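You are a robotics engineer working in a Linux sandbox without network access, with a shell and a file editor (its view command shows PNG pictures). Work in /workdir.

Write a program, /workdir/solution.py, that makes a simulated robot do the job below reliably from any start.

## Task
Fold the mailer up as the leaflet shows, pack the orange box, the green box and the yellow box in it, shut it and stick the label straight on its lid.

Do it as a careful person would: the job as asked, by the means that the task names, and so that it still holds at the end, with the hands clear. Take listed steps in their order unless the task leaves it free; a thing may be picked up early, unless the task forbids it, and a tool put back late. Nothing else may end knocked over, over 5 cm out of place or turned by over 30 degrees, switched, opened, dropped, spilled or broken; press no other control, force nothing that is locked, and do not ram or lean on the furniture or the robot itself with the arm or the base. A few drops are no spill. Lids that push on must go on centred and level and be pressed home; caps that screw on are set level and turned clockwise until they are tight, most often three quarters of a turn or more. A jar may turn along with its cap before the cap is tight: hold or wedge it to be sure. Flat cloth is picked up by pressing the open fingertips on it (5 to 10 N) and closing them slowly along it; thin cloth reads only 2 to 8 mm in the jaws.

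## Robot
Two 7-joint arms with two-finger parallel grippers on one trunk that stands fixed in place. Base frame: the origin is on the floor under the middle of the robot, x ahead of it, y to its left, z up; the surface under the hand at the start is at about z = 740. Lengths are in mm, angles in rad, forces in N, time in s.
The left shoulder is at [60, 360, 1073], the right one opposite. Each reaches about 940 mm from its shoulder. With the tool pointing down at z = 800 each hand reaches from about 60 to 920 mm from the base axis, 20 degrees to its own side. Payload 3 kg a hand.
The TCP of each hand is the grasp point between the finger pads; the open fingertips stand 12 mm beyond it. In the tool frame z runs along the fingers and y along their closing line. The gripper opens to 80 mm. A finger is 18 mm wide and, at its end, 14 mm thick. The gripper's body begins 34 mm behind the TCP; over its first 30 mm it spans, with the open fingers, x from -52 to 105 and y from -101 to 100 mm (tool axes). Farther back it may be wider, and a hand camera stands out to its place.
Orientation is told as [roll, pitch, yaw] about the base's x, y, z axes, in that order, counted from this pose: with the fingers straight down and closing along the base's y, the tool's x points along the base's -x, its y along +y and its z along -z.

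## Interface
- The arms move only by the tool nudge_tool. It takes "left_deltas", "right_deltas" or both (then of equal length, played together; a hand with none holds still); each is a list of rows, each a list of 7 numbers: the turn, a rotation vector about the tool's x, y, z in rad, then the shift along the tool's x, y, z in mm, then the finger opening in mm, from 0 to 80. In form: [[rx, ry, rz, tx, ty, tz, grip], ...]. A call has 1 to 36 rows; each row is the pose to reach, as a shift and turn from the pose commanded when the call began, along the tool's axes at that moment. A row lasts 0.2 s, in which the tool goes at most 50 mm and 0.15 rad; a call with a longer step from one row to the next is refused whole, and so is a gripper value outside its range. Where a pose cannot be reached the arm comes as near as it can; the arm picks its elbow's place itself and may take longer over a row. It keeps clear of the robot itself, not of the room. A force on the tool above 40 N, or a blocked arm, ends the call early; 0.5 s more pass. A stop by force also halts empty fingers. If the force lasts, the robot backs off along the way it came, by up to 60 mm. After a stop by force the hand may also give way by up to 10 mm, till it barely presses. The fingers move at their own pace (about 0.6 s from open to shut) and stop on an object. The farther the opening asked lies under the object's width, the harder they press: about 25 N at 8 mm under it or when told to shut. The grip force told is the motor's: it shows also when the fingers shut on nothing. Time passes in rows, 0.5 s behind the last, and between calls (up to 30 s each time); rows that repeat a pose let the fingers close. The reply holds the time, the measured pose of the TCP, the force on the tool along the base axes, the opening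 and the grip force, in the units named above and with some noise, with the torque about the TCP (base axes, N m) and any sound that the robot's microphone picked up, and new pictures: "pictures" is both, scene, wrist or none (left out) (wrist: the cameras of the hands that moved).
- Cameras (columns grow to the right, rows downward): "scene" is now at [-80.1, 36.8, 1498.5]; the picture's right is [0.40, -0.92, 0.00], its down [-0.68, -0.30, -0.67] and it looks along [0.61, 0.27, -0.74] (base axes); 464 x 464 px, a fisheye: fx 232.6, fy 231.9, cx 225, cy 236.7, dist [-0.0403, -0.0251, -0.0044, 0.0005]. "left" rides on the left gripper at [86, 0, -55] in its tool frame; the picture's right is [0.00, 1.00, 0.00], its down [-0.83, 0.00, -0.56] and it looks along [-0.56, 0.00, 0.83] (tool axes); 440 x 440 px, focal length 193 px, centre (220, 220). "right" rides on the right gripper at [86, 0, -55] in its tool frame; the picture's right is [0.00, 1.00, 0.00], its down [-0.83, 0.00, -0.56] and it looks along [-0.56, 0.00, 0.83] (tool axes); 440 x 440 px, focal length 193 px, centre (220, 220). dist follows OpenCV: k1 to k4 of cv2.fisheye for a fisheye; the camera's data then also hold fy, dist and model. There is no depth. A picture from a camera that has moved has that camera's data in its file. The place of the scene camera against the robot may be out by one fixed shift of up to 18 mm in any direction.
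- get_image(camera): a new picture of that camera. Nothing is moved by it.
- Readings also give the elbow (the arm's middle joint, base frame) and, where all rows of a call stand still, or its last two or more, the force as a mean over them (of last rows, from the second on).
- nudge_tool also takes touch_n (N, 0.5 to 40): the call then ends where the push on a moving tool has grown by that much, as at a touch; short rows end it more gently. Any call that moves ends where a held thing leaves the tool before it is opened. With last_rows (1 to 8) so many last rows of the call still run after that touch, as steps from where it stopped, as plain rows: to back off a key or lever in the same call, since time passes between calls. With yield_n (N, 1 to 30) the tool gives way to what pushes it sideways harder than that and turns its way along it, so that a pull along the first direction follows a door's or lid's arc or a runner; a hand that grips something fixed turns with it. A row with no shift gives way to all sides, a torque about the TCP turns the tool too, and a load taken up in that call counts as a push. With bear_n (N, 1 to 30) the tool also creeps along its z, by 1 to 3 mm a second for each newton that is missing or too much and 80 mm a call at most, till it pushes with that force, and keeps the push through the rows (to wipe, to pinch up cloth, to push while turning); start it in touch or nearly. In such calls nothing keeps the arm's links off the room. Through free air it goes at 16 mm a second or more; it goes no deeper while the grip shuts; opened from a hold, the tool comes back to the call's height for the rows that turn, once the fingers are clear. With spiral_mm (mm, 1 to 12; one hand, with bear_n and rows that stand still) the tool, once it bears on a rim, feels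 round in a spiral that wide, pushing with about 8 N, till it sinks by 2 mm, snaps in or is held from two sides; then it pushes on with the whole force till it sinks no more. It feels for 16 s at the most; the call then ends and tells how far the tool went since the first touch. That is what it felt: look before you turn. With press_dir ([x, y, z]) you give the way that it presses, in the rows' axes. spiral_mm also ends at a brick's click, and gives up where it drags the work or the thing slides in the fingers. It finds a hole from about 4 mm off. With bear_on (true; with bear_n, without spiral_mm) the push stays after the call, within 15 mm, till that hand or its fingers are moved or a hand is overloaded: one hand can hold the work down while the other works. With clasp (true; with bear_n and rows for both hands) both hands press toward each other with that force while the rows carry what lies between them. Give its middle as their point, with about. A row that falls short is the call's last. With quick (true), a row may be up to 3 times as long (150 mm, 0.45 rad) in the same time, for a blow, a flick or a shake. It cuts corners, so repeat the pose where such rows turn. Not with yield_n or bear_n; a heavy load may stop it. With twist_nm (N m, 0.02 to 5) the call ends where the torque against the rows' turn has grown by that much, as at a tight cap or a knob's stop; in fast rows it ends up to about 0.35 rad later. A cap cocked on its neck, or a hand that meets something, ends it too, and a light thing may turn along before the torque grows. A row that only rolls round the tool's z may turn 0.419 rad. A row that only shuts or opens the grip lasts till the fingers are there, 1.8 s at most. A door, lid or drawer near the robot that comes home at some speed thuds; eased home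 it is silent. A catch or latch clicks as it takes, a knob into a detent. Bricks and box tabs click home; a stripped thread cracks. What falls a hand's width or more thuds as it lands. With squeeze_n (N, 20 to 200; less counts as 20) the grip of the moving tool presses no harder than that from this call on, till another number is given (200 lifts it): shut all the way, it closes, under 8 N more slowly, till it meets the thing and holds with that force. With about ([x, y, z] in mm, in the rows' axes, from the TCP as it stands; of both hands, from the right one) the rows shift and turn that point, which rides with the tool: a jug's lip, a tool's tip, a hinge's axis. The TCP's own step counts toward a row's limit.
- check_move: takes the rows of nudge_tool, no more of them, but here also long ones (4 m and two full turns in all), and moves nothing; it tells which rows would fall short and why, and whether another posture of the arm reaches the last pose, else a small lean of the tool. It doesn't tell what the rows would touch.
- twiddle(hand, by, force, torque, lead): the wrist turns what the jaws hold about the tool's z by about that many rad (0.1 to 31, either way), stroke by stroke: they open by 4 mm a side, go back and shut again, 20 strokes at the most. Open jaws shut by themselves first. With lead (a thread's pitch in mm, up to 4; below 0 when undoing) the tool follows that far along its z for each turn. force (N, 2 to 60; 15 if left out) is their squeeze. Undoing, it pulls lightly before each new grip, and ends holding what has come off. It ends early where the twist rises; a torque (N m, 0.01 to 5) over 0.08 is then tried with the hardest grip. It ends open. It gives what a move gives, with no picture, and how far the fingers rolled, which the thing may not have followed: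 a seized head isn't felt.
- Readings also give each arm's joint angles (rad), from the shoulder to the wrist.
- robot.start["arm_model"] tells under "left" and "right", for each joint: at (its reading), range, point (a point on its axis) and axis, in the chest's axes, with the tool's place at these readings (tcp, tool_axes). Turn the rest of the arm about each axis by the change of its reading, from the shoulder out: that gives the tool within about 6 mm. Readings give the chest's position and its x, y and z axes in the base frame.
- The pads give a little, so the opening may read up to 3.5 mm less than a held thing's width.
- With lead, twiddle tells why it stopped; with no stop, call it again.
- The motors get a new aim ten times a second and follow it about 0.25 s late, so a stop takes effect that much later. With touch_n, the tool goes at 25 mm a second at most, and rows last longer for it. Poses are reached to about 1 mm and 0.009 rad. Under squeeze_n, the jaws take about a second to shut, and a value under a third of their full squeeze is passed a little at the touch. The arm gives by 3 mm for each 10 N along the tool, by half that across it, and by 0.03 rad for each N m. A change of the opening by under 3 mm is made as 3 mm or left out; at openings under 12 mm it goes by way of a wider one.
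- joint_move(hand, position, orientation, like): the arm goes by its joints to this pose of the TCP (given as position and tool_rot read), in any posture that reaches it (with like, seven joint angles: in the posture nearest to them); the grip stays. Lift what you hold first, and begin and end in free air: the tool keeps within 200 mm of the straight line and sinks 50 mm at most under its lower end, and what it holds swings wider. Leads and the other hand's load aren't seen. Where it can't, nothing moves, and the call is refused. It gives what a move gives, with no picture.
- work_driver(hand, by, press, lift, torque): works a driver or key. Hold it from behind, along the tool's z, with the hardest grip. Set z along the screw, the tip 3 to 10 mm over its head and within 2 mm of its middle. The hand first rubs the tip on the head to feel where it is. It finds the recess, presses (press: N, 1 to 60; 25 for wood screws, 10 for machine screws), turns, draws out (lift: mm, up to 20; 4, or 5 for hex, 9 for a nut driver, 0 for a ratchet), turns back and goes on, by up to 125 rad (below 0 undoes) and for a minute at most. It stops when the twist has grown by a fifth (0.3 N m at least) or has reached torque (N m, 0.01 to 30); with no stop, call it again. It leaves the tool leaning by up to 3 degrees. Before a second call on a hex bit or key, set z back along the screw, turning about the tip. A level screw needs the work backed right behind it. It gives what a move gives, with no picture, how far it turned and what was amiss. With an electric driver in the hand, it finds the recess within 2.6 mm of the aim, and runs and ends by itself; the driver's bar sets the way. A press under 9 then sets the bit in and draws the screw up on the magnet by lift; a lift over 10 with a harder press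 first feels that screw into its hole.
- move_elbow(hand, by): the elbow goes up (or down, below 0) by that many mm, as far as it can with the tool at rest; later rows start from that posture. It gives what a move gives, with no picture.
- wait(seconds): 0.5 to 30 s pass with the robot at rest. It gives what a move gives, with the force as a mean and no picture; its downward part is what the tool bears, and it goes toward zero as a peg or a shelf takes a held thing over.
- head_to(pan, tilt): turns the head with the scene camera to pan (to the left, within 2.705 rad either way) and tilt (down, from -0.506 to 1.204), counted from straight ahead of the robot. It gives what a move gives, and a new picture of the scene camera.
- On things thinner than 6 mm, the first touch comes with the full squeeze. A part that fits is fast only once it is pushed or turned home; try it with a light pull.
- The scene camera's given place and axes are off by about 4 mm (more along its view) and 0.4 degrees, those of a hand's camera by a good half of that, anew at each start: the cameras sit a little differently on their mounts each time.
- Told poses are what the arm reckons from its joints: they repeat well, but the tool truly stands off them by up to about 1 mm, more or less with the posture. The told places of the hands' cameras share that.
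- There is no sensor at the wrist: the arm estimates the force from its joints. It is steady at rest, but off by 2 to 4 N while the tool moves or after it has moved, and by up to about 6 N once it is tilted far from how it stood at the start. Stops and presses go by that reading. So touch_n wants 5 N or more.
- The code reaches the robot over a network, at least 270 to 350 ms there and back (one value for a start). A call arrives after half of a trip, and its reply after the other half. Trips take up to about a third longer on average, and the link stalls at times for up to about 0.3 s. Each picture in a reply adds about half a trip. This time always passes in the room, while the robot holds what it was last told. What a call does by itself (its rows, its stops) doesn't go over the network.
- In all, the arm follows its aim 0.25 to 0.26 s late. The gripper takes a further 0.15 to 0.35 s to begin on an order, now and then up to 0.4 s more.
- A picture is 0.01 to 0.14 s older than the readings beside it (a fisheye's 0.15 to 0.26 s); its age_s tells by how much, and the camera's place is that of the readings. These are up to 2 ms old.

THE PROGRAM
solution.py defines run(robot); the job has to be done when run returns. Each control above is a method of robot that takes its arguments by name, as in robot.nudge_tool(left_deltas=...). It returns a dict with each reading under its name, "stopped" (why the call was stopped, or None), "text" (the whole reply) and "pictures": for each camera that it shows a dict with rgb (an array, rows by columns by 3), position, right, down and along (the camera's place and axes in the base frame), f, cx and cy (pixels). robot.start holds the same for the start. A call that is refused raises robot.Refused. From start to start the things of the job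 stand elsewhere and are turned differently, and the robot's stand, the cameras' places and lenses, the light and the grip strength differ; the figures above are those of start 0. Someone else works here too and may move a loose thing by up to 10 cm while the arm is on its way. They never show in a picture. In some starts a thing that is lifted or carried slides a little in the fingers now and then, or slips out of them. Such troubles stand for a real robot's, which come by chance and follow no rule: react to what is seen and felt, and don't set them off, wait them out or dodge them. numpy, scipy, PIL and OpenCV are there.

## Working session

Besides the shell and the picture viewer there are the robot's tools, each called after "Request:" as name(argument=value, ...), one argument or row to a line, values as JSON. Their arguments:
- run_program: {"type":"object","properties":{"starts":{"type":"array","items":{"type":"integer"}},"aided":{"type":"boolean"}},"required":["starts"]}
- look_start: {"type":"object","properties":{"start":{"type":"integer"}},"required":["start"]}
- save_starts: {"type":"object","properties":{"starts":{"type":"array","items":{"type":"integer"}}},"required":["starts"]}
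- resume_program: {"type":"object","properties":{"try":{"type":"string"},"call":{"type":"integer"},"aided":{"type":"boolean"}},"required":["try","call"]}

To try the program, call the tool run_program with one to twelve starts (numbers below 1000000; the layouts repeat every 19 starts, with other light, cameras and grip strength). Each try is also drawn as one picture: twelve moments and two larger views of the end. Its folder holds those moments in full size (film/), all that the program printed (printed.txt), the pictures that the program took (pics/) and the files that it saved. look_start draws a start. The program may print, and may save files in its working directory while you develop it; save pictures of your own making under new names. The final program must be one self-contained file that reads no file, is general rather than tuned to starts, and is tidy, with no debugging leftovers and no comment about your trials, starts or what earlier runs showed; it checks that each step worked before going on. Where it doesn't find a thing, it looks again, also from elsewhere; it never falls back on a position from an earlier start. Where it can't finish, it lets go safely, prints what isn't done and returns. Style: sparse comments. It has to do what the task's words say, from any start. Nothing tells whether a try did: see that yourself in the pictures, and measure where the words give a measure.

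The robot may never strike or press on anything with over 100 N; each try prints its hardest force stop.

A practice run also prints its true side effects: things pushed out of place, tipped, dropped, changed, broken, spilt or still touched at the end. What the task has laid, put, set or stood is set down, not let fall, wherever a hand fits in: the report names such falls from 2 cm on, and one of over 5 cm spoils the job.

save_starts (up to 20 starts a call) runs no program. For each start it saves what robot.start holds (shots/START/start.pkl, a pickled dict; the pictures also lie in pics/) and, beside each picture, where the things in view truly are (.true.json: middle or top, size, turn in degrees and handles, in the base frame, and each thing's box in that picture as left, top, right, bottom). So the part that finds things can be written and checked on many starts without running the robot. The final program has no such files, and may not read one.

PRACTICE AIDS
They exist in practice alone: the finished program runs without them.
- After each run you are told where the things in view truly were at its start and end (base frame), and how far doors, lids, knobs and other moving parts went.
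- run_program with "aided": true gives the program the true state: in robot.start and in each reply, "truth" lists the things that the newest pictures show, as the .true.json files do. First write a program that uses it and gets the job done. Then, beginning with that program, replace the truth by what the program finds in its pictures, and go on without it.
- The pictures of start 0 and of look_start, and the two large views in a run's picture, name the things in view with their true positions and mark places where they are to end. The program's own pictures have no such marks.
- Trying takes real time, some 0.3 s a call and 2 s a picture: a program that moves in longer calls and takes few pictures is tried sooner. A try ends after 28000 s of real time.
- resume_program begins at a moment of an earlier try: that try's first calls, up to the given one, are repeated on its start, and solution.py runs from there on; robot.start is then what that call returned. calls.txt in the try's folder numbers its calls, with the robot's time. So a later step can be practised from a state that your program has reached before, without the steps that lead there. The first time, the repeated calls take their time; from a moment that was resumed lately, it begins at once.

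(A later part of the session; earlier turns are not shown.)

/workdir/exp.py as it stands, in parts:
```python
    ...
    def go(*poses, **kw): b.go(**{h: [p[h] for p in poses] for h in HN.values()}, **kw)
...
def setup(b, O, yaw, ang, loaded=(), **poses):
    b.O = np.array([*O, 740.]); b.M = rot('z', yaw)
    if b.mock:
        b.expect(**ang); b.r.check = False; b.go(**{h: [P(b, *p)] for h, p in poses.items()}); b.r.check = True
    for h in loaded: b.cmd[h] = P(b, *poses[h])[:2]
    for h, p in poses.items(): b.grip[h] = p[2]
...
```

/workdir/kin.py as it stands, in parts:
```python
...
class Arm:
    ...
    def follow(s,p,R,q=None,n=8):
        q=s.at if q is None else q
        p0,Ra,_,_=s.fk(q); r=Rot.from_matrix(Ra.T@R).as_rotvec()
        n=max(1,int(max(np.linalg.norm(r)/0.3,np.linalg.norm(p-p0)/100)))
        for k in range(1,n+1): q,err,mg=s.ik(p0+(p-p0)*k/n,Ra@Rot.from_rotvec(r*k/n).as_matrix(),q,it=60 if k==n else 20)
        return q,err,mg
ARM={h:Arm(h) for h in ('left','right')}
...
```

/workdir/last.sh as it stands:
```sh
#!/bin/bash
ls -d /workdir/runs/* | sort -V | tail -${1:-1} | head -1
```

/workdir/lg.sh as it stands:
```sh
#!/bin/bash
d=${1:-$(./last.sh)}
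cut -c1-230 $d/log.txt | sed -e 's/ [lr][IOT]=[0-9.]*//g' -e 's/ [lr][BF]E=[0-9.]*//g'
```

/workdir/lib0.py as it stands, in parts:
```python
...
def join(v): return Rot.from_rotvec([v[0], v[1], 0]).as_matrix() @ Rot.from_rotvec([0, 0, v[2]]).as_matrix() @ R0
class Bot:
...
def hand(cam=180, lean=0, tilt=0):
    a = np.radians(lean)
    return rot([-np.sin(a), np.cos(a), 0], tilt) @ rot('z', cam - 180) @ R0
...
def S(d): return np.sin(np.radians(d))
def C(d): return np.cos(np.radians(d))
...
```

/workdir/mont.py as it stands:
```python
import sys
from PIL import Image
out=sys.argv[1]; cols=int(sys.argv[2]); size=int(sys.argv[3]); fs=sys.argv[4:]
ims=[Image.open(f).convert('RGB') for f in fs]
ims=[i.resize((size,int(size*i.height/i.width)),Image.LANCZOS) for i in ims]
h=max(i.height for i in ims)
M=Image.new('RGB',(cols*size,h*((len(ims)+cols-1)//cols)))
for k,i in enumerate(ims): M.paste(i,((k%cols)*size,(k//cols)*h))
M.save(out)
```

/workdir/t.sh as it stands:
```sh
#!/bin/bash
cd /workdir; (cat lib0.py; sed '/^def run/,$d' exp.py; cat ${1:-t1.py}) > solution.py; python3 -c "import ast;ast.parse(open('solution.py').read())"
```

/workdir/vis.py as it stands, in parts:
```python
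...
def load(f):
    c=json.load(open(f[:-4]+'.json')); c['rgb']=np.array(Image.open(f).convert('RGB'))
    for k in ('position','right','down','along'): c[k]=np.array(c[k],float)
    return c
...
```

Request:
resume_program(
  try="052_start0",
  call=154,
  aided=true,
)

```text
start 0: the program ran to its end; ended at 604 s after 38 calls; force stops 0; side effects: none; picture: runs/054_start0/film.png
truly, at the start (base frame, mm): mailer middle [523.0, 65.0, 741.0], turned -95.0 degrees; orange box middle [584.0, -273.0, 756.0], turned -84.0 degrees; mailer inside top [527.0, 64.0, 743.0], turned -95.0 degrees; green box middle [668.0, -269.0, 756.0], turned -91.0 degrees; yellow box middle [752.0, -264.0, 756.0], turned -85.0 degrees; label middle [661.0, 444.0, 815.0], turned -91.0 degrees; mailer left back ear middle [629.0, 179.0, 741.0], turned to 0.0 degrees (shut 90.0, open 0.0); mailer left outer wall middle [534.0, 199.0, 741.0], turned to 0.0 degrees (shut 90.0, open 0.0); mailer left wall top middle [537.0, 239.0, 741.0], turned to 0.0 degrees (shut 90.0, open 0.0); mailer left inner wall middle [540.0, 278.0, 741.0], turned to 0.0 degrees (shut 90.0, open 0.0); mailer left lid wing middle [726.0, 163.0, 741.0], turned to 0.0 degrees (shut 90.0, open 0.0); mailer right inner wall middle [506.0, -149.0, 741.0], turned to 0.0 degrees (shut 90.0, open 0.0); mailer back wall middle [621.0, 57.0, 741.0], turned to -0.0 degrees (shut 90.0, open 0.0); service kit board middle [669.0, -268.0, 744.0], turned -87.0 degrees; mailer left front ear middle [437.0, 195.0, 741.0], turned to -0.0 degrees (shut 90.0, open 0.0); mailer right wall top middle [509.0, -110.0, 741.0], turned to 0.0 degrees (shut 90.0, open 0.0)
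truly, at the end (base frame, mm): mailer middle [505.0, 71.0, 741.0], turned -83.0 degrees; label middle [661.0, 444.0, 815.0], turned -91.0 degrees; mailer left wall top middle [493.0, 166.0, 815.0], turned to 76.9 degrees (shut 90.0, open 0.0); mailer right wall top middle [516.0, -23.0, 815.0], turned to 82.5 degrees (shut 90.0, open 0.0); service kit board middle [669.0, -269.0, 744.0], turned -87.0 degrees; mailer left outer wall middle [493.0, 169.0, 778.0], turned to 89.8 degrees (shut 90.0, open 0.0); mailer left lid wing middle [495.0, 158.0, 786.0], turned to 89.9 degrees (shut 90.0, open 0.0); mailer left inner wall middle [494.0, 162.0, 780.0], turned to 102.4 degrees (shut 90.0, open 0.0); label feeder middle [687.0, 444.0, 777.0], turned -91.0 degrees; mailer right outer wall middle [517.0, -26.0, 778.0], turned to 89.7 degrees (shut 90.0, open 0.0); mailer right lid wing middle [516.0, -15.0, 786.0], turned to 89.8 degrees (shut 90.0, open 0.0); mailer right inner wall middle [516.0, -19.0, 779.0], turned to 96.9 degrees (shut 90.0, open 0.0); mailer lid middle [505.0, 71.0, 813.0], turned to 90.5 degrees (shut 90.0, open 0.0); mailer back wall middle [565.0, 79.0, 778.0], turned to 91.0 degrees (shut 90.0, open 0.0); mailer tuck flap middle [446.0, 64.0, 778.0], turned to 89.2 degrees (shut 90.0, open 0.0); mailer front wall middle [443.0, 64.0, 778.0], turned to 89.3 degrees (shut 90.0, open 0.0)
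truly, parts that move: mailer left back ear turns from 90 (shut) to 0 (open) degrees: 0 at the start, 0 to 90 on the way, 89.6 at the end; mailer left outer wall turns from 90 (shut) to 0 (open) degrees: 0 at the start, 0 to 90.3 on the way, 89.8 at the end; mailer left wall top turns from 90 (shut) to 0 (open) degrees: 0 at the start, 0 to 79.1 on the way, 76.9 at the end; mailer left inner wall turns from 90 (shut) to 0 (open) degrees: 0 at the start, 0 to 102.4 on the way, 102.4 at the end; mailer left lid wing turns from 90 (shut) to 0 (open) degrees: 0 at the start, -3.8 to 153.7 on the way, 89.9 at the end; mailer right inner wall turns from 90 (shut) to 0 (open) degrees: 0 at the start, 0 to 96.9 on the way, 96.9 at the end; mailer back wall turns from 90 (shut) to 0 (open) degrees: -0 at the start, -0 to 91 on the way, 91 at the end; mailer left front ear turns from 90 (shut) to 0 (open) degrees: -0 at the start, -0 to 90 on the way, 89.6 at the end
```

```bash
cd /workdir && ./lg.sh
```

```text
t=478 l(-43,105,93) e(0.1,-0.6,0.0) F(3,-1,-2) w0 r(-0,-300,260) e(-0.1,-0.2,0.0) F(-0,1,0) w49  
t=481 l(-43,104,87) e(0.5,-0.8,7.3) F(-1,-1,25) w0 r(-1,-300,260) e(-0.4,-0.1,0.2) F(0,1,0) w49  
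t=487 l(-42,105,87) e(0.8,-0.5,7.2) F(-1,-2,25) w0 r(63,-72,246) e(0.7,-0.4,0.3) F(6,3,-1) w70  
     F=89.4 M=([512.0, 67.0, 741.0], -88.0, 0) lW=-3.8 rW=-4.1
t=490 l(-42,105,87) e(1.0,-0.5,7.2) F(0,-1,24) w0 r(62,-72,246) e(0.1,-0.4,0.3) F(6,3,-1) w3  
     B=89.7 F=89.4 M=([512.0, 67.0, 741.0], -88.0, 0) lW=-3.8 lid=1.5 rW=-4.1
t=493 l(-42,105,87) e(1.1,-0.5,7.3) F(1,-1,24) w0 r(23,-72,228) e(0.4,-0.4,0.8) F(4,1,2) w3  
     F=89.4 M=([513.0, 67.0, 741.0], -88.0, 0) lW=-3.8 lid=2.3 rW=-4.1 tuck=47.8
t=497 l(-42,105,87) e(1.2,-0.4,7.3) F(1,-1,24) w0 r(11,-72,185) e(0.2,-0.4,0.2) F(4,3,2) w3  
     M=([513.0, 67.0, 741.0], -88.0, 0) lW=-3.8 lid=2.4 rW=-4.1 tuck=98.5
t=500 l(-42,105,87) e(1.2,-0.4,7.3) F(1,-1,25) w0 r(17,-73,220) e(0.1,-0.8,0.2) F(5,2,0) w3  
     F=89.4 M=([513.0, 67.0, 741.0], -88.0, 0) lW=-3.8 lid=1.8 rW=-4.1 tuck=58.7
t=503 l(-42,105,87) e(1.3,-0.3,7.3) F(1,-1,24) w0 r(18,-200,222) e(-0.2,0.4,0.6) F(6,3,-1) w30  
     B=89.7 F=89.4 M=([513.0, 67.0, 741.0], -88.0, 0) lW=-3.8 lid=1.6 rW=-4.1
t=507 l(-42,105,87) e(1.4,-0.3,7.3) F(2,-1,24) w0 r(136,-148,147) e(0.4,-0.9,0.1) F(5,1,-1) w60  
     B=89.7 F=89.4 M=([513.0, 67.0, 741.0], -88.0, 0) lW=-3.8 lid=1.6 rW=-4.1
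t=509 l(-42,106,87) e(1.4,0.3,7.3) F(2,-0,24) w0 r(71,-125,148) e(0.4,-1.3,0.6) F(7,-0,-1) w60  
     F=89.4 M=([513.0, 67.0, 742.0], -88.0, 0) lW=-3.8 lid=1.6 rW=56.3
t=512 l(-42,106,87) e(1.4,0.3,7.3) F(1,0,24) w0 r(54,-87,147) e(0.1,-1.3,0.0) F(7,-0,-2) w60  
     M=([513.0, 67.0, 742.0], -88.0, 0) lW=-3.8 lid=2.8 rW=112.5 tuck=50.9
t=515 l(-41,106,87) e(1.6,0.3,7.3) F(1,-0,24) w0 r(57,-63,148) e(-0.4,-1.3,0.5) F(5,0,-1) w21  
     M=([513.0, 67.0, 742.0], -88.0, 0) lW=-3.8 rW=153.7 tuck=50.5
t=524 l(-41,105,87) e(1.7,0.0,7.2) F(2,0,24) w0 r(54,-232,148) e(-0.4,0.2,0.8) F(6,3,-1) w60  
     B=90.0 F=89.5 M=([513.0, 67.0, 741.0], -88.0, 0) lW=-3.8 rW=90.0
t=527 l(-43,230,170) e(0.1,0.0,0.0) F(4,-1,1) w0 r(54,-232,148) e(0.0,-0.3,0.4) F(6,2,-0) w60  
frame [513.3  67.  740. ] 2.0
     M=([513.0, 67.0, 741.0], -88.0, 0) lW=-3.8 rW=90.0
t=530 l(-43,230,170) e(0.0,0.1,0.1) F(4,-0,2) w0 r(-43,-106,93) e(0.0,-0.3,-0.1) F(6,2,-2) w0  
t=532 l(-43,230,170) e(-0.2,-0.1,0.2) F(4,-0,1) w0 r(-42,-105,88) e(1.2,0.6,7.9) F(1,0,22) w0  
t=536 l(136,148,147) e(0.5,0.8,0.2) F(1,0,0) w60 r(-42,-105,88) e(1.4,0.5,7.8) F(1,1,21) w0  
     B=90.0 F=89.5 M=([513.0, 67.0, 741.0], -88.0, 0) lW=-3.8 rW=89.9
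t=538 l(70,126,148) e(-0.4,1.6,0.7) F(4,2,0) w60 r(-41,-106,88) e(1.7,-1.0,8.2) F(1,-1,23) w0  
     F=89.5 M=([514.0, 67.0, 743.0], -88.0, 1) lW=46.4 lid=4.1 rW=89.9
t=540 l(54,86,148) e(0.0,1.0,0.4) F(3,3,-1) w60 r(-41,-106,88) e(1.9,-0.8,8.2) F(0,-1,24) w0  
     F=89.5 M=([514.0, 67.0, 743.0], -88.0, 1) lW=112.6 lid=2.4 rW=89.9 tuck=50.5
t=544 l(57,62,147) e(-0.4,0.3,0.3) F(2,4,-1) w22 r(-41,-105,88) e(2.0,0.0,8.0) F(2,2,22) w0  
     B=89.7 F=89.5 M=([514.0, 67.0, 742.0], -88.0, 0) lW=153.7 lid=-2.0 rW=89.8 tuck=50.3
t=554 l(54,232,148) e(0.0,-0.2,0.7) F(2,-1,-0) w60 r(-41,-105,88) e(2.2,0.3,8.0) F(2,2,21) w0  
     B=89.7 F=89.5 M=([514.0, 67.0, 741.0], -88.0, 0) lW=90.0 rW=89.8
t=561 l(-0,250,301) e(-0.1,-0.0,0.6) F(0,-1,-0) w60 r(-41,-105,88) e(2.3,0.3,8.0) F(3,1,21) w0  
t=567 l(55,-0,245) e(-0.2,-0.3,0.7) F(2,0,2) w60 r(-41,-105,88) e(2.4,0.3,8.0) F(3,1,21) w0  
     B=89.6 F=89.5 M=([515.0, 67.0, 741.0], -88.0, 0) lW=90.0 lid=-2.7 rW=89.8 tuck=58.4
t=570 l(57,-0,228) e(-0.1,-0.2,0.7) F(2,-0,2) w61 r(-40,-105,88) e(2.5,0.3,8.0) F(3,1,21) w0  
     B=88.2 F=89.6 M=([515.0, 67.0, 741.0], -88.0, 0) lW=90.0 lid=-5.4 rW=89.8 tuck=78.3
t=572 l(56,0,207) e(-0.9,0.2,0.4) F(-0,-0,2) w61 r(-40,-105,88) e(2.5,0.3,8.0) F(3,1,21) w0  
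     B=87.5 F=89.6 M=([515.0, 67.0, 741.0], -88.0, 0) lW=90.0 lid=-5.7 rW=89.8 tuck=96.9
t=574 l(40,-0,191) e(0.1,-0.1,1.2) F(0,1,3) w47 r(-40,-105,88) e(3.0,0.2,8.0) F(3,1,21) w0  
     B=89.0 F=89.6 M=([515.0, 67.0, 741.0], -88.0, 0) lW=90.0 lid=1.9 rW=89.8 tuck=109.6
t=578 l(-1,0,157) e(0.4,0.0,2.2) F(3,0,5) w51 r(-40,-105,88) e(3.1,0.1,8.0) F(4,1,21) w0  
     B=91.0 F=89.6 M=([515.0, 67.0, 741.0], -88.0, 0) lW=90.0 lid=27.3 rW=89.8 tuck=111.7
t=582 l(-13,-0,117) e(0.2,-0.5,2.4) F(0,-3,5) w68 r(-40,-105,88) e(3.2,0.0,8.0) F(4,1,21) w0  
     B=91.0 F=89.6 M=([515.0, 67.0, 741.0], -88.0, 0) lW=90.0 lid=51.9 rW=89.8 tuck=111.7
t=584 l(-14,-1,104) e(0.2,-0.7,3.7) F(-1,-1,11) w80 r(-40,-105,88) e(3.3,0.0,8.0) F(5,0,20) w0  
     B=90.7 F=89.2 M=([515.0, 67.0, 741.0], -88.0, 0) lW=90.0 lid=62.8 rW=89.8 tuck=105.3
t=589 l(-71,-0,105) e(0.2,-0.4,0.2) F(3,1,3) w80 r(-40,-105,88) e(3.2,-0.1,7.8) F(4,0,19) w0  
     F=89.2 M=([505.0, 71.0, 741.0], -83.0, 0) lW=89.9 lid=77.4 rW=89.8 tuck=99.9
t=593 l(-78,0,85) e(-0.1,0.1,0.6) F(2,-1,3) w80 r(-40,-105,88) e(3.2,-0.1,7.8) F(4,-0,20) w0  
     F=89.2 M=([505.0, 71.0, 741.0], -83.0, 0) lW=89.9 lid=90.5 rW=89.8 tuck=89.2
t=596 l(-80,-0,212) e(0.1,-0.5,-0.4) F(2,0,-2) w80 r(-40,-106,87) e(3.0,-0.3,7.5) F(4,-1,20) w0  
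     B=91.0 F=89.2 M=([505.0, 71.0, 741.0], -83.0, 0) lW=89.9 lid=90.5 rW=89.8 tuck=89.2
t=598 l(-80,0,211) e(0.4,0.0,-0.8) F(2,1,-0) w80 r(-43,-230,170) e(0.0,0.4,-0.1) F(5,2,-1) w0  
t=603 l(0,300,260) e(0.2,-0.1,0.3) F(1,-3,1) w80 r(-0,-301,260) e(-0.1,-0.7,0.5) F(-1,-0,0) w0  
frame [505.   71.3 740. ] 7.0
     M=([505.0, 71.0, 741.0], -83.0, 0) lW=89.9 rW=89.8
```

View /workdir/runs/054_start0/film.png

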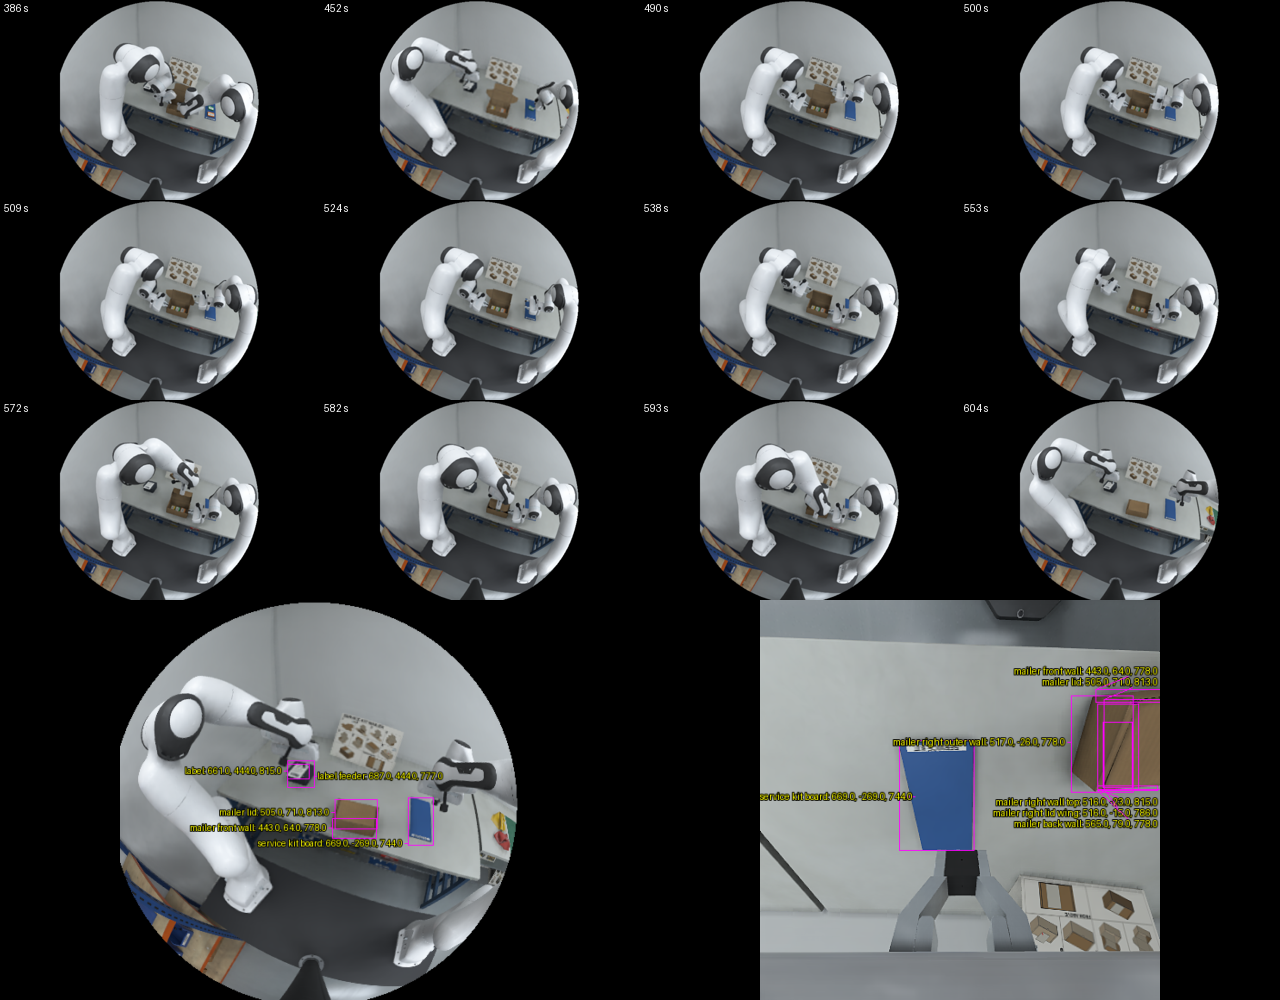

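```bash
cd /workdir
python3 - <<'E'
import json,glob
for s in range(19):
    T={}
    for f in glob.glob(f'shots/{s}/pics/*.true.json'):
        d=json.load(open(f)); d=d if isinstance(d,list) else d.get('things',d)
        for t in d: T[t['name']]=t
    if s==0:
        for k in T:
            if 'label' in k or 'lid' ==k[-3:]: print(T[k])
    g=lambda k:(T[k].get('centre'),T[k].get('yaw')) if k in T else None
    print(s,g('mailer'),g('label'),g('label feeder'),g('service kit board'))
E
tail -3 runs/054_start0/calls.txt; ls runs/054_start0/pics | tail -8
```

```text
{'name': 'label', 'centre': [661.0, 444.0, 815.0], 'size': [76.0, 114.0, 0.0], 'yaw': -91.0, 'tilt': 0, 'foot_top_z': [814.0, 816.0], 'box': [333, 164, 408, 225]}
0 ([523.0, 65.0, 741.0], -95.0) ([661.0, 444.0, 815.0], -91.0) None ([669.0, -268.0, 744.0], -87.0)
1 ([483.0, 99.0, 741.0], -61.0) ([591.0, 443.0, 815.0], -96.0) None ([622.0, -295.0, 744.0], -87.0)
2 ([455.0, -37.0, 741.0], -91.0) ([618.0, 248.0, 815.0], -61.0) None ([589.0, -376.0, 744.0], 85.0)
3 ([415.0, 44.0, 741.0], -103.0) ([548.0, 419.0, 815.0], -97.0) None ([452.0, -309.0, 744.0], 77.0)
4 ([518.0, 72.0, 741.0], -101.0) ([610.0, 390.0, 815.0], -115.0) None ([595.0, -319.0, 744.0], -105.0)
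5 ([454.0, 56.0, 741.0], -129.0) ([552.0, 417.0, 815.0], -109.0) None ([583.0, -322.0, 744.0], 58.0)
6 ([523.0, 58.0, 741.0], -118.0) ([588.0, 479.0, 815.0], -79.0) None ([534.0, -278.0, 744.0], -101.0)
7 ([571.0, -93.0, 741.0], -115.0) ([662.0, 282.0, 815.0], -86.0) ([688.0, 284.0, 777.0], -86.0) None
8 ([518.0, -83.0, 741.0], -77.0) ([647.0, 320.0, 815.0], -73.0) None ([648.0, -426.0, 744.0], -59.0)
9 ([379.0, -63.0, 741.0], -89.0) ([501.0, 381.0, 815.0], -83.0) None ([523.0, -375.0, 744.0], 112.0)
10 ([550.0, 70.0, 741.0], -55.0) ([663.0, 475.0, 815.0], -93.0) None ([635.0, -243.0, 744.0], -89.0)
11 ([569.0, -43.0, 741.0], -61.0) ([652.0, 325.0, 815.0], -71.0) None ([583.0, -418.0, 744.0], 25.0)
12 ([383.0, -130.0, 741.0], -106.0) ([508.0, 277.0, 815.0], -85.0) None None
13 ([548.0, 58.0, 741.0], -111.0) ([664.0, 386.0, 815.0], -103.0) ([689.0, 380.0, 777.0], -103.0) ([615.0, -337.0, 744.0], -102.0)
14 ([507.0, -35.0, 741.0], -110.0) ([601.0, 271.0, 815.0], -74.0) None ([623.0, -450.0, 744.0], -64.0)
15 ([575.0, -66.0, 741.0], -57.0) ([658.0, 339.0, 815.0], -90.0) ([684.0, 339.0, 777.0], -90.0) ([664.0, -380.0, 744.0], 86.0)
16 ([466.0, 105.0, 741.0], -108.0) ([607.0, 449.0, 815.0], -100.0) None ([534.0, -259.0, 744.0], -63.0)
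17 ([444.0, 102.0, 741.0], -114.0) ([558.0, 428.0, 815.0], -85.0) ([584.0, 431.0, 777.0], -85.0) ([539.0, -308.0, 744.0], 83.0)
18 ([458.0, -22.0, 741.0], -111.0) ([531.0, 312.0, 815.0], -85.0) None ([545.0, -428.0, 744.0], -54.0)
190 598.2 s nudge_tool
191 602.9 s nudge_tool
192 603.3 s get_image
236_scene.json
236_scene.png
237_left.json
237_left.png
237_scene.json
237_scene.png
240_scene.json
240_scene.png
```

```bash
cd /workdir && cat > t1.py <<'E'
def run(robot):
    b = Bot(robot)
    setup(b, (505, 71.3), 7, dict(F=89, B=89, rW=90, lW=90, lid=90, tuck=90, lO=90, lT=80, lI=100, rO=90, rT=80, rI=100, lFE=90, lBE=90, rFE=90, rBE=90), left=((0, 300, 260), hand(), 80), right=((0, -300, 260), hand(), 0))
    b.go(left=[((640, 444, 880), hand(), 80)], pictures='wrist')
    b.go(left=[((615, 444, 840), hand(), 80)], pictures='wrist')
    b.go(left=[((560, 444, 900), hand(), 80), ((555, 444, 790), hand(180, 180, 20), 80)], pictures='wrist')
    b.go(left=[((560, 444, 900), hand(), 80), ((610, 540, 900), hand(90, 90, 20), 80), ((610, 540, 825), hand(90, 90, 40), 80)], pictures='wrist')
    b.go(left=[((610, 540, 900), hand(90, 90, 20), 80), ((520, 370, 1000), hand(), 80)])
E
./t.sh && python3 mock.py 0 2>&1 | head -8
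```

```text
(no output)
```

Request:
resume_program(
  try="054_start0",
  call=192,
  aided=true,
)

```text
start 0: the program ran to its end; ended at 620 s after 5 calls; force stops 0; side effects: none; picture: runs/055_start0/film.png
truly, at the start (base frame, mm): mailer middle [523.0, 65.0, 741.0], turned -95.0 degrees; orange box middle [584.0, -273.0, 756.0], turned -84.0 degrees; mailer inside top [527.0, 64.0, 743.0], turned -95.0 degrees; green box middle [668.0, -269.0, 756.0], turned -91.0 degrees; yellow box middle [752.0, -264.0, 756.0], turned -85.0 degrees; label middle [661.0, 444.0, 815.0], turned -91.0 degrees; mailer left back ear middle [629.0, 179.0, 741.0], turned to 0.0 degrees (shut 90.0, open 0.0); mailer left outer wall middle [534.0, 199.0, 741.0], turned to 0.0 degrees (shut 90.0, open 0.0); mailer left wall top middle [537.0, 239.0, 741.0], turned to 0.0 degrees (shut 90.0, open 0.0); mailer left inner wall middle [540.0, 278.0, 741.0], turned to 0.0 degrees (shut 90.0, open 0.0); mailer left lid wing middle [726.0, 163.0, 741.0], turned to 0.0 degrees (shut 90.0, open 0.0); mailer right inner wall middle [506.0, -149.0, 741.0], turned to 0.0 degrees (shut 90.0, open 0.0); mailer back wall middle [621.0, 57.0, 741.0], turned to -0.0 degrees (shut 90.0, open 0.0); service kit board middle [669.0, -268.0, 744.0], turned -87.0 degrees; mailer left front ear middle [437.0, 195.0, 741.0], turned to -0.0 degrees (shut 90.0, open 0.0); mailer right wall top middle [509.0, -110.0, 741.0], turned to 0.0 degrees (shut 90.0, open 0.0)
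truly, at the end (base frame, mm): label middle [661.0, 444.0, 815.0], turned -91.0 degrees; mailer left wall top middle [493.0, 166.0, 815.0], turned to 76.9 degrees (shut 90.0, open 0.0); mailer right wall top middle [516.0, -23.0, 815.0], turned to 82.5 degrees (shut 90.0, open 0.0); label feeder middle [687.0, 444.0, 777.0], turned -91.0 degrees; service kit board middle [669.0, -269.0, 744.0], turned -87.0 degrees; mailer left outer wall middle [493.0, 169.0, 778.0], turned to 89.8 degrees (shut 90.0, open 0.0); mailer right outer wall middle [517.0, -26.0, 778.0], turned to 89.7 degrees (shut 90.0, open 0.0); mailer right lid wing middle [516.0, -15.0, 786.0], turned to 89.8 degrees (shut 90.0, open 0.0); mailer lid middle [505.0, 71.0, 813.0], turned to 90.5 degrees (shut 90.0, open 0.0); mailer back wall middle [565.0, 79.0, 778.0], turned to 91.0 degrees (shut 90.0, open 0.0); mailer front wall middle [443.0, 64.0, 778.0], turned to 89.3 degrees (shut 90.0, open 0.0)
truly, parts that move: mailer left back ear turns from 90 (shut) to 0 (open) degrees: 0 at the start, 0 to 0 on the way, 0 at the end; mailer left outer wall turns from 90 (shut) to 0 (open) degrees: 0 at the start, 0 to 90.3 on the way, 89.8 at the end; mailer left wall top turns from 90 (shut) to 0 (open) degrees: 0 at the start, 0 to 78.8 on the way, 76.9 at the end; mailer left inner wall turns from 90 (shut) to 0 (open) degrees: 0 at the start, 0 to 102.4 on the way, 102.4 at the end; mailer left lid wing turns from 90 (shut) to 0 (open) degrees: 0 at the start, -3.8 to 153.7 on the way, 89.9 at the end; mailer right inner wall turns from 90 (shut) to 0 (open) degrees: 0 at the start, 0 to 0 on the way, 0 at the end; mailer back wall turns from 90 (shut) to 0 (open) degrees: -0 at the start,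 -0 to 91 on the way, 91 at the end; mailer left front ear turns from 90 (shut) to 0 (open) degrees: -0 at the start, -0 to -0 on the way, -0 at the end
```

```bash
cd /workdir && d=$(./last.sh); ls $d/pics; python3 mont.py v/m.png 2 640 $(ls $d/pics/*left.png | tail -4)
```

```text
246_scene.json
246_scene.png
247_left.json
247_left.png
248_left.json
248_left.png
249_left.json
249_left.png
250_left.json
250_left.png
```

View /workdir/v/m.png

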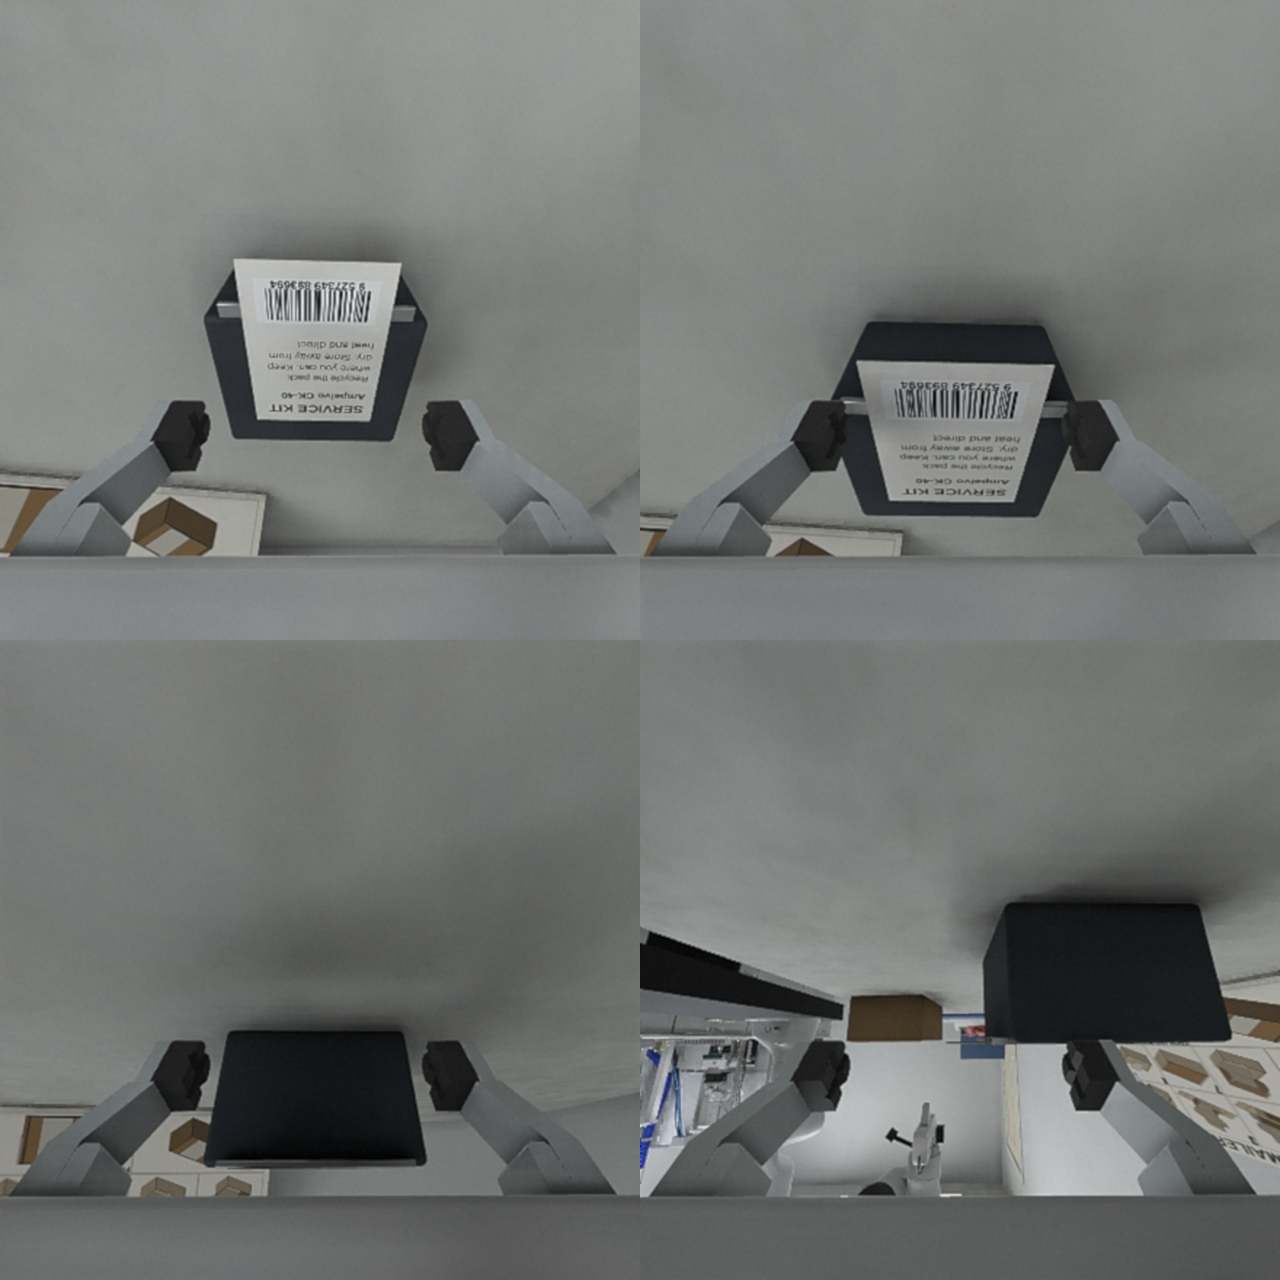

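```bash
cd /workdir && sed -n 1,108p kin.py; cat mock.py
```

```text
"""offline model: arms, hands, mailer"""
import numpy as np, pickle, cv2
from scipy.spatial.transform import Rotation as Rot
from scipy.spatial import ConvexHull
from lib0 import rot, R0
np.set_printoptions(precision=2, suppress=True, linewidth=200)
AM = pickle.load(open('/workdir/shots/0/start.pkl','rb'))['arm_model']
CH = np.array([0,0,1073.])
def rv(a,t):
    K=np.array([[0,-a[2],a[1]],[a[2],0,-a[0]],[-a[1],a[0],0]]); return np.eye(3)+np.sin(t)*K+(1-np.cos(t))*K@K
class Arm:
    def __init__(s,h):
        m=AM[h]; s.h=h; s.at=np.array(m['at']); s.rng=np.array(m['range']); s.pt=np.array(m['point'])+CH
        s.ax=np.array(m['axis']); s.ax/=np.linalg.norm(s.ax,axis=1)[:,None]; s.tcp=np.array(m['tcp'])+CH; s.R=np.array(m['tool_axes']).T
    def fk(s,q):
        R=np.eye(3); t=np.zeros(3); P=[];A=[]
        for i in range(7):
            P.append(R@s.pt[i]+t); A.append(R@s.ax[i])
            Q=rv(s.ax[i],q[i]-s.at[i]); t=t+R@(s.pt[i]-Q@s.pt[i]); R=R@Q
        return R@s.tcp+t,R@s.R,np.array(P),np.array(A)
    def ik(s,p,R,q=None,it=60):
        q=(s.at if q is None else q).copy(); mid=s.rng.mean(1); half=(s.rng[:,1]-s.rng[:,0])/2
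        for k in range(it):
            p1,R1,P,A=s.fk(q)
            e=np.r_[(p-p1)/300,Rot.from_matrix(R@R1.T).as_rotvec()]
            J=np.vstack([np.cross(A,p1-P).T/300,A.T])
            u=(q-mid)/half; g=-u**7*0.3-0.01*u
            if k>it-12: g*=0
            Jp=J.T@np.linalg.inv(J@J.T+1e-4*np.eye(6))
            dq=Jp@e+(np.eye(7)-Jp@J)@g
            dq*=min(1,0.3/(np.abs(dq).max()+1e-9))
            q=np.clip(q+dq,s.rng[:,0],s.rng[:,1])
        p1,R1,P,A=s.fk(q)
        err=np.linalg.norm(p-p1)+300*np.linalg.norm(Rot.from_matrix(R@R1.T).as_rotvec())
        return q,err,np.minimum(q-s.rng[:,0],s.rng[:,1]-q)
    def follow(s,p,R,q=None,n=8):
        q=s.at if q is None else q
        p0,Ra,_,_=s.fk(q); r=Rot.from_matrix(Ra.T@R).as_rotvec()
        n=max(1,int(max(np.linalg.norm(r)/0.3,np.linalg.norm(p-p0)/100)))
        for k in range(1,n+1): q,err,mg=s.ik(p0+(p-p0)*k/n,Ra@Rot.from_rotvec(r*k/n).as_matrix(),q,it=60 if k==n else 20)
        return q,err,mg
ARM={h:Arm(h) for h in ('left','right')}
class Cvx:
    def __init__(s,name,V,col=(200,200,200)):
        s.name=name; s.V=np.array(V,float); s.col=col; s._h=None
    def moved(s,p,R):
        c=Cvx(s.name,s.V@R.T+p,s.col); c._h=s.faces(); return c
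    def faces(s):
        if s._h is None: s._h=ConvexHull(s.V).simplices
        return s._h
def gjk(A,B):
    """signed-ish distance between convex point sets (negative: rough depth)"""
    v=A.mean(0)-B.mean(0); S=[]
    for _ in range(40):
        w=A[np.argmin(A@v)]-B[np.argmax(B@v)]
        if S and v@v-v@w<1e-4*np.linalg.norm(v)+1e-9: return np.linalg.norm(v)
        S.append(w); v,S=closest(S)
        if v@v<1e-8: break
    else: return np.linalg.norm(v)
    D=(A[:,None]-B[None]).reshape(-1,3)
    return ConvexHull(D).equations[:,3].max()
def closest(S):
    import itertools
    best=None; n=len(S)
    for k in range(n):
        for c in itertools.combinations(range(n-1),k):
            T=np.array([S[i] for i in c]+[S[-1]])
            if k==0: v=T[0]
            else:
                E=T[:-1]-T[-1]; G=E@E.T
                if abs(np.linalg.det(G))<1e-9: continue
                l=np.linalg.solve(G,-E@T[-1])
                if l.min()<0 or l.sum()>1: continue
                v=T[-1]+l@E
            if best is None or v@v<best[0]@best[0]-1e-12: best=(v,list(T))
    return best
def box(x,y,z): return [[a,b,c] for a in x for b in y for c in z]
def cyl(a,b,r,n=10):
    a=np.array(a,float);b=np.array(b,float); d=(b-a)/np.linalg.norm(b-a); u=np.cross(d,[0.3,0.5,0.81]); u/=np.linalg.norm(u); v=np.cross(d,u)
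    return [c+r*(np.cos(t)*u+np.sin(t)*v) for c in (a,b) for t in np.arange(n)*2*np.pi/n]
def hand_parts(h,w):
    m=1 if h=='right' else -1; P=[]
    for s in (1,-1):
        P.append(Cvx('fing'+'+-'[s<0],box((-9,9),(s*w/2,s*(w/2+14)),(12,))+box((-10.5,10.5),(s*w/2,s*(w/2+26)),(-26,-36)),(60,60,60)))
    P.append(Cvx('body',box((-19,19),(-96,96),(-34,))+box((-22,22),(-102,102),(-45,))+box((-27,27),(-102,102),(-100,))+box((-32,32),(-45,45),(-90,-105))))
    P.append(Cvx('block',box((-53,-25),(-17,17),(-44,-82)),(30,30,30)))
    P.append(Cvx('cam',np.array(box((-13,13),(-13,13),(-13,13)))@rot('y',-34).T+[91,0,-63],(30,30,30)))
    P.append(Cvx('stalk',cyl((30,0,-92),(91,0,-63),5,6),(30,30,30)))
    P.append(Cvx('l7',cyl((0,0,-100),(0,0,-155),46)))
    P.append(Cvx('grip7',box((-30,30),(-92,92),(-108,-145))))
    P.append(Cvx('l6',cyl((0,0,-155),(0,0,-290),50)))
    return P
def arm_parts(h,p,R,w,q=None):
    P=[c.moved(p,R) for c in hand_parts(h,w)]
    if q is not None:
        _,_,J,A=ARM[h].fk(q); sg=1 if h=='right' else -1
        P.append(Cvx('wrist',cyl(J[5]-50*A[5],J[5]+50*A[5],52)+cyl(p-207*R[:,2]-45*A[5],p-207*R[:,2]+45*A[5],45)))
        fa=A[4]*sg; e=J[5]-384*fa
        P.append(Cvx('fore',cyl(e,J[5]-230*fa,62)))
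        P.append(Cvx('fore2',cyl(J[5]-230*fa,J[5]-229*fa,60)+cyl(J[5]+sg*50*A[5],J[5]+sg*130*A[5],48)))
        P.append(Cvx('elbow',cyl(J[3]-100*A[3],J[3]+100*A[3],62)))
        P.append(Cvx('upper',cyl(J[1],J[2],65)))
    for c in P:
        if c.col==(200,200,200): c.col=(230,190,170) if h=='left' else (170,200,235)
    return P
def sym(P): return P+[(x,-y) for x,y in P[::-1]]
def mir(P): return [(x,-y) for x,y in P]
def mx(P): return [(-x,y) for x,y in P]
"""dry run of a program against the offline model"""
import sys, importlib.util
from kin import *
from PIL import Image
class Mock:
    class Refused(Exception): pass
    is_mock=True
    def __init__(s,start=0,every=2):
        s.start=pickle.load(open(f'/workdir/shots/{start}/start.pkl','rb')); s.q={};s.P={};s.w={}
        for h in ARM:
            s.q[h]=np.array(s.start[h+'_joint angles']); s.w[h]=80
            s.P[h]=(np.array(s.start[h+'_position']),Rot.from_euler('xyz',s.start[h+'_tool_rot']).as_matrix()@R0)
        import json
        s.start['truth']=list({t['name']:t for c in ('scene','left','right') for t in json.load(open(f'/workdir/shots/{start}/pics/000_{c}.true.json'))['things']}.values())
        s.n=0; s.t=0; s.ang={}; s.O=None; s.M=np.eye(3); s.frames=[]; s.every=every; s.tag=''; s.extra=[]; s.check=True
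    def reply(s):
        r={'stopped':None,'text':'','clock':s.t,'pictures':{},'truth':[]}
        for h in ARM:
            r[h+'_position']=list(s.P[h][0]); r[h+'_tool_rot']=list(Rot.from_matrix(s.P[h][1]@R0.T).as_euler('xyz')); r[h+'_width']=s.w[h]; r[h+'_ft_force']=[0,0,0]; r[h+'_joint angles']=list(s.q[h]); r[h+'_grip_force']=0
        return r
    def parts(s):
        A={h:arm_parts(h,*s.P[h],s.w[h],s.q[h]) for h in ARM}
        return A,(mailer_parts(s.ang,s.O,s.M) if s.O is not None else [])+s.extra
    def nudge_tool(s,left_deltas=None,right_deltas=None,**kw):
        D={h:d for h,d in (('left',left_deltas),('right',right_deltas)) if d is not None}; base=dict(s.P); s.n+=1
        N=len(next(iter(D.values()))); worst={}; ik={h:(0,9,0) for h in D}
        for i in range(N):
            moved=False
            for h,d in D.items():
                p,R=base[h]; new=(p+R@np.array(d[i][3:6]),R@Rot.from_rotvec(d[i][:3]).as_matrix())
                moved|=np.abs(new[0]-s.P[h][0]).max()>0.01 or np.abs(new[1]-s.P[h][1]).max()>1e-4 or s.w[h]!=d[i][6]
                s.P[h]=new; s.w[h]=d[i][6]
                s.q[h],e,m=ARM[h].ik(*new,s.q[h],it=16); ik[h]=(max(ik[h][0],e),min(ik[h][1],m.min()),m.argmin()+1 if m.min()<ik[h][1] else ik[h][2])
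            s.t+=0.2
            if not s.check or not moved or (i%s.every and i<N-1): continue
            A,Mp=s.parts(); F=[]
            for h in D:
                F+=[(d,h[0]+a,b) for d,a,b in near(A[h],Mp,getattr(s,"lim",6)) if not a.startswith('fing') or d<-4]
                F+=[(round(c.V[:,2].min()-740,1),h[0]+c.name,'table') for c in A[h] if c.V[:,2].min()<748 and not c.name.startswith('fing')]
            F+=[(d,'l'+a,'r'+b) for d,a,b in near(A['left'],A['right'],25)]
            for d,a,b in F: worst[a,b]=min(worst.get((a,b),99),float(d))
        msg=[f'{a}/{b}:{d}' for (a,b),d in sorted(worst.items(),key=lambda t:t[1])][:7]+[f'IK {h} err{e:.0f} margin{m:.2f} j{j}' for h,(e,m,j) in ik.items() if e>1 or m<0.15]
        if msg: print(s.n,s.tag,*msg)
        return s.reply()
    def snap(s,text=''):
        A,Mp=s.parts(); s.frames.append((A['left']+A['right']+Mp,f'{s.n} {text or s.tag}',s.O))
    def film(s,f='v/a.png',views=((200,25),),scale=0.9,size=(450,400),cols=4):
        ims=[render(P,O+[0,0,130],az,el,scale,size,t) for P,t,O in s.frames for az,el in views]
        if not ims: return
        while len(ims)%cols: ims.append(ims[0]*0+255)
        Image.fromarray(np.vstack([np.hstack(ims[i:i+cols]) for i in range(0,len(ims),cols)])).save(f)
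    def wait(s,**k): return s.reply()
    get_image=head_to=wait
if __name__=='__main__':
    sp=importlib.util.spec_from_file_location('sol','solution.py'); m=importlib.util.module_from_spec(sp); sp.loader.exec_module(m)
    m.L=(lambda *a:None if str(a[0]).startswith(("t=","  ")) else print(*a))
    r=Mock(int(sys.argv[1]) if len(sys.argv)>1 else 0); m.run(r); r.film('v/film.png')
```

```bash
cd /workdir && cat > /tmp/ikl.py <<'E'
import sys; sys.path.insert(0,'/workdir')
from kin import *
from lib0 import hand,S,C
lab=[(661,444,-1),(591,443,-6),(618,248,29),(548,419,-7),(610,390,-25),(552,417,-19),(588,479,11),(662,282,4),(501,381,7),(508,277,5),(531,312,5),(601,271,16)]
def best(h,p,a,sg):
    out=[]
    for t in (20,30,40,50,60):
        q,e,m=ARM[h].follow(np.array(p,float),hand(a+sg*90,a+180,t))
        out.append(f'{t}:{e:.0f}/{m.min():.2f}j{m.argmin()+1}')
    return ' '.join(out)
for x,y,a in lab:
    p=(x-55*C(a),y-55*S(a),820)
    print('pick',x,y,a,best('left',p,a,1),'|',best('left',p,a,-1))
for x in (353,400,450,500):
  for y in (-60,0,70):
    print('put',x,y,best('left',(x-60,y,830),0,1),'|',best('left',(x-60,y,830),0,-1))
print(ARM['left'].rng)
E
python3 /tmp/ikl.py
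```

```text
pick 661 444 -1 20:0/0.55j6 30:0/0.24j6 40:0/0.50j5 50:0/0.20j5 60:25/0.00j5 | 20:0/0.61j6 30:0/0.23j6 40:0/0.48j5 50:0/0.21j5 60:0/0.02j5
pick 591 443 -6 20:0/0.41j4 30:0/0.14j6 40:0/0.46j5 50:0/0.18j5 60:9/0.00j5 | 20:0/0.56j6 30:0/0.65j4 40:0/0.43j5 50:0/0.25j5 60:0/0.17j5
pick 618 248 29 20:0/0.68j4 30:0/0.71j4 40:0/0.71j4 50:0/0.69j4 60:0/0.67j4 | 20:0/0.49j7 30:0/0.50j7 40:0/0.53j7 50:0/0.20j6 60:494/0.00j2
pick 548 419 -7 20:0/0.27j4 30:0/0.05j6 40:0/0.38j5 50:0/0.12j5 60:275/0.00j5 | 20:0/0.52j4 30:0/0.52j4 40:0/0.33j5 50:0/0.18j5 60:0/0.14j5
pick 610 390 -25 20:0/0.49j4 30:0/0.33j6 40:0/0.12j6 50:0/0.35j2 60:0/0.13j2 | 20:0/0.60j4 30:0/0.67j4 40:0/0.65j4 50:0/0.59j4 60:0/0.54j4
pick 552 417 -19 20:0/0.33j4 30:0/0.20j6 40:0/0.51j4 50:0/0.32j2 60:0/0.11j2 | 20:0/0.49j4 30:0/0.52j4 40:0/0.48j4 50:0/0.42j4 60:0/0.37j4
pick 588 479 11 20:0/0.42j6 30:0/0.64j4 40:0/0.38j5 50:0/0.08j5 60:116/0.00j5 | 20:0/0.44j6 30:0/0.10j6 40:0/0.38j5 50:0/0.09j5 60:80/0.00j5
pick 662 282 4 20:0/0.60j6 30:0/0.69j6 40:0/0.51j5 50:0/0.26j5 60:0/0.09j5 | 20:0/0.66j6 30:0/0.23j6 40:17/0.00j6 50:147/0.00j6 60:287/0.00j6
pick 501 381 7 20:0/0.43j4 30:0/0.34j4 40:0/0.19j5 50:45/0.00j5 60:61/0.00j5 | 20:0/0.14j4 30:53/0.00j6 40:0/0.24j5 50:23/0.00j5 60:172/0.00j5
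pick 508 277 5 20:0/0.44j4 30:0/0.42j4 40:0/0.30j5 50:0/0.21j5 60:0/0.19j5 | 20:0/0.25j4 30:332/0.00j2 40:161/0.00j6 50:0/0.10j5 60:11/0.00j5
pick 531 312 5 20:0/0.49j4 30:0/0.46j4 40:0/0.26j5 50:0/0.09j5 60:0/0.05j5 | 20:0/0.29j6 30:12/0.00j6 40:0/0.32j5 50:0/0.05j5 60:46/0.00j2
pick 601 271 16 20:0/0.59j4 30:0/0.67j4 40:0/0.63j4 50:0/0.54j5 60:0/0.47j5 | 20:0/0.61j4 30:0/0.21j6 40:9/0.00j6 50:88/0.00j6 60:165/0.00j6
put 353 -60 20:0/0.58j4 30:0/0.59j4 40:0/0.59j4 50:0/0.59j4 60:0/0.60j4 | 20:0/0.12j7 30:483/0.00j7 40:588/0.00j7 50:563/0.00j2 60:0/0.03j6
put 353 0 20:0/0.43j4 30:0/0.44j4 40:0/0.43j4 50:0/0.43j4 60:0/0.43j4 | 20:38/0.00j7 30:561/0.00j7 40:0/0.05j7 50:33/0.00j7 60:0/0.15j6
put 353 70 20:0/0.27j4 30:0/0.28j4 40:0/0.26j4 50:0/0.25j4 60:0/0.25j4 | 20:0/0.28j4 30:0/0.28j4 40:0/0.27j7 50:0/0.13j7 60:0/0.27j1
put 400 -60 20:0/0.65j4 30:0/0.65j4 40:0/0.65j4 50:0/0.64j4 60:0/0.64j4 | 20:0/0.21j7 30:0/0.13j7 40:581/0.00j7 50:543/0.00j2 60:522/0.00j2
put 400 0 20:0/0.50j4 30:0/0.51j4 40:0/0.50j4 50:0/0.48j4 60:0/0.48j4 | 20:0/0.31j7 30:538/0.00j7 40:566/0.00j2 50:542/0.00j2 60:0/0.24j6
put 400 70 20:0/0.35j4 30:0/0.36j4 40:0/0.34j4 50:0/0.32j4 60:0/0.30j4 | 20:450/0.00j7 30:603/0.00j2 40:0/0.18j6 50:0/0.05j7 60:0/0.01j7
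put 450 -60 20:0/0.72j4 30:0/0.73j4 40:0/0.72j4 50:0/0.71j4 60:0/0.70j4 | 20:0/0.29j7 30:0/0.24j7 40:0/0.16j7 50:518/0.00j2 60:497/0.00j2
put 450 0 20:0/0.58j4 30:0/0.59j4 40:0/0.58j4 50:0/0.56j4 60:0/0.54j4 | 20:0/0.41j7 30:0/0.39j7 40:577/0.00j7 50:515/0.00j2 60:523/0.00j2
put 450 70 20:0/0.45j4 30:0/0.46j4 40:0/0.44j4 50:0/0.40j4 60:0/0.38j4 | 20:0/0.44j4 30:535/0.00j7 40:539/0.00j2 50:0/0.01j6 60:41/0.00j6
put 500 -60 20:0/0.81j4 30:0/0.82j4 40:0/0.81j4 50:0/0.80j4 60:0/0.78j4 | 20:0/0.35j7 30:0/0.32j7 40:0/0.26j7 50:0/0.17j7 60:0/0.19j6
put 500 0 20:0/0.67j4 30:0/0.69j4 40:0/0.68j4 50:0/0.65j4 60:0/0.63j4 | 20:0/0.48j7 30:0/0.49j7 40:564/0.00j7 50:0/0.17j6 60:0/0.09j6
put 500 70 20:0/0.54j4 30:0/0.57j4 40:0/0.55j4 50:0/0.51j4 60:0/0.47j4 | 20:0/0.55j4 30:0/0.50j6 40:508/0.00j2 50:478/0.00j2 60:60/0.00j6
[[-2.86  2.86]
 [-1.73  1.73]
 [-2.86  2.86]
 [ 0.1   3.04]
 [-2.86  2.86]
 [-0.58  3.12]
 [-3.65  2.08]]
```

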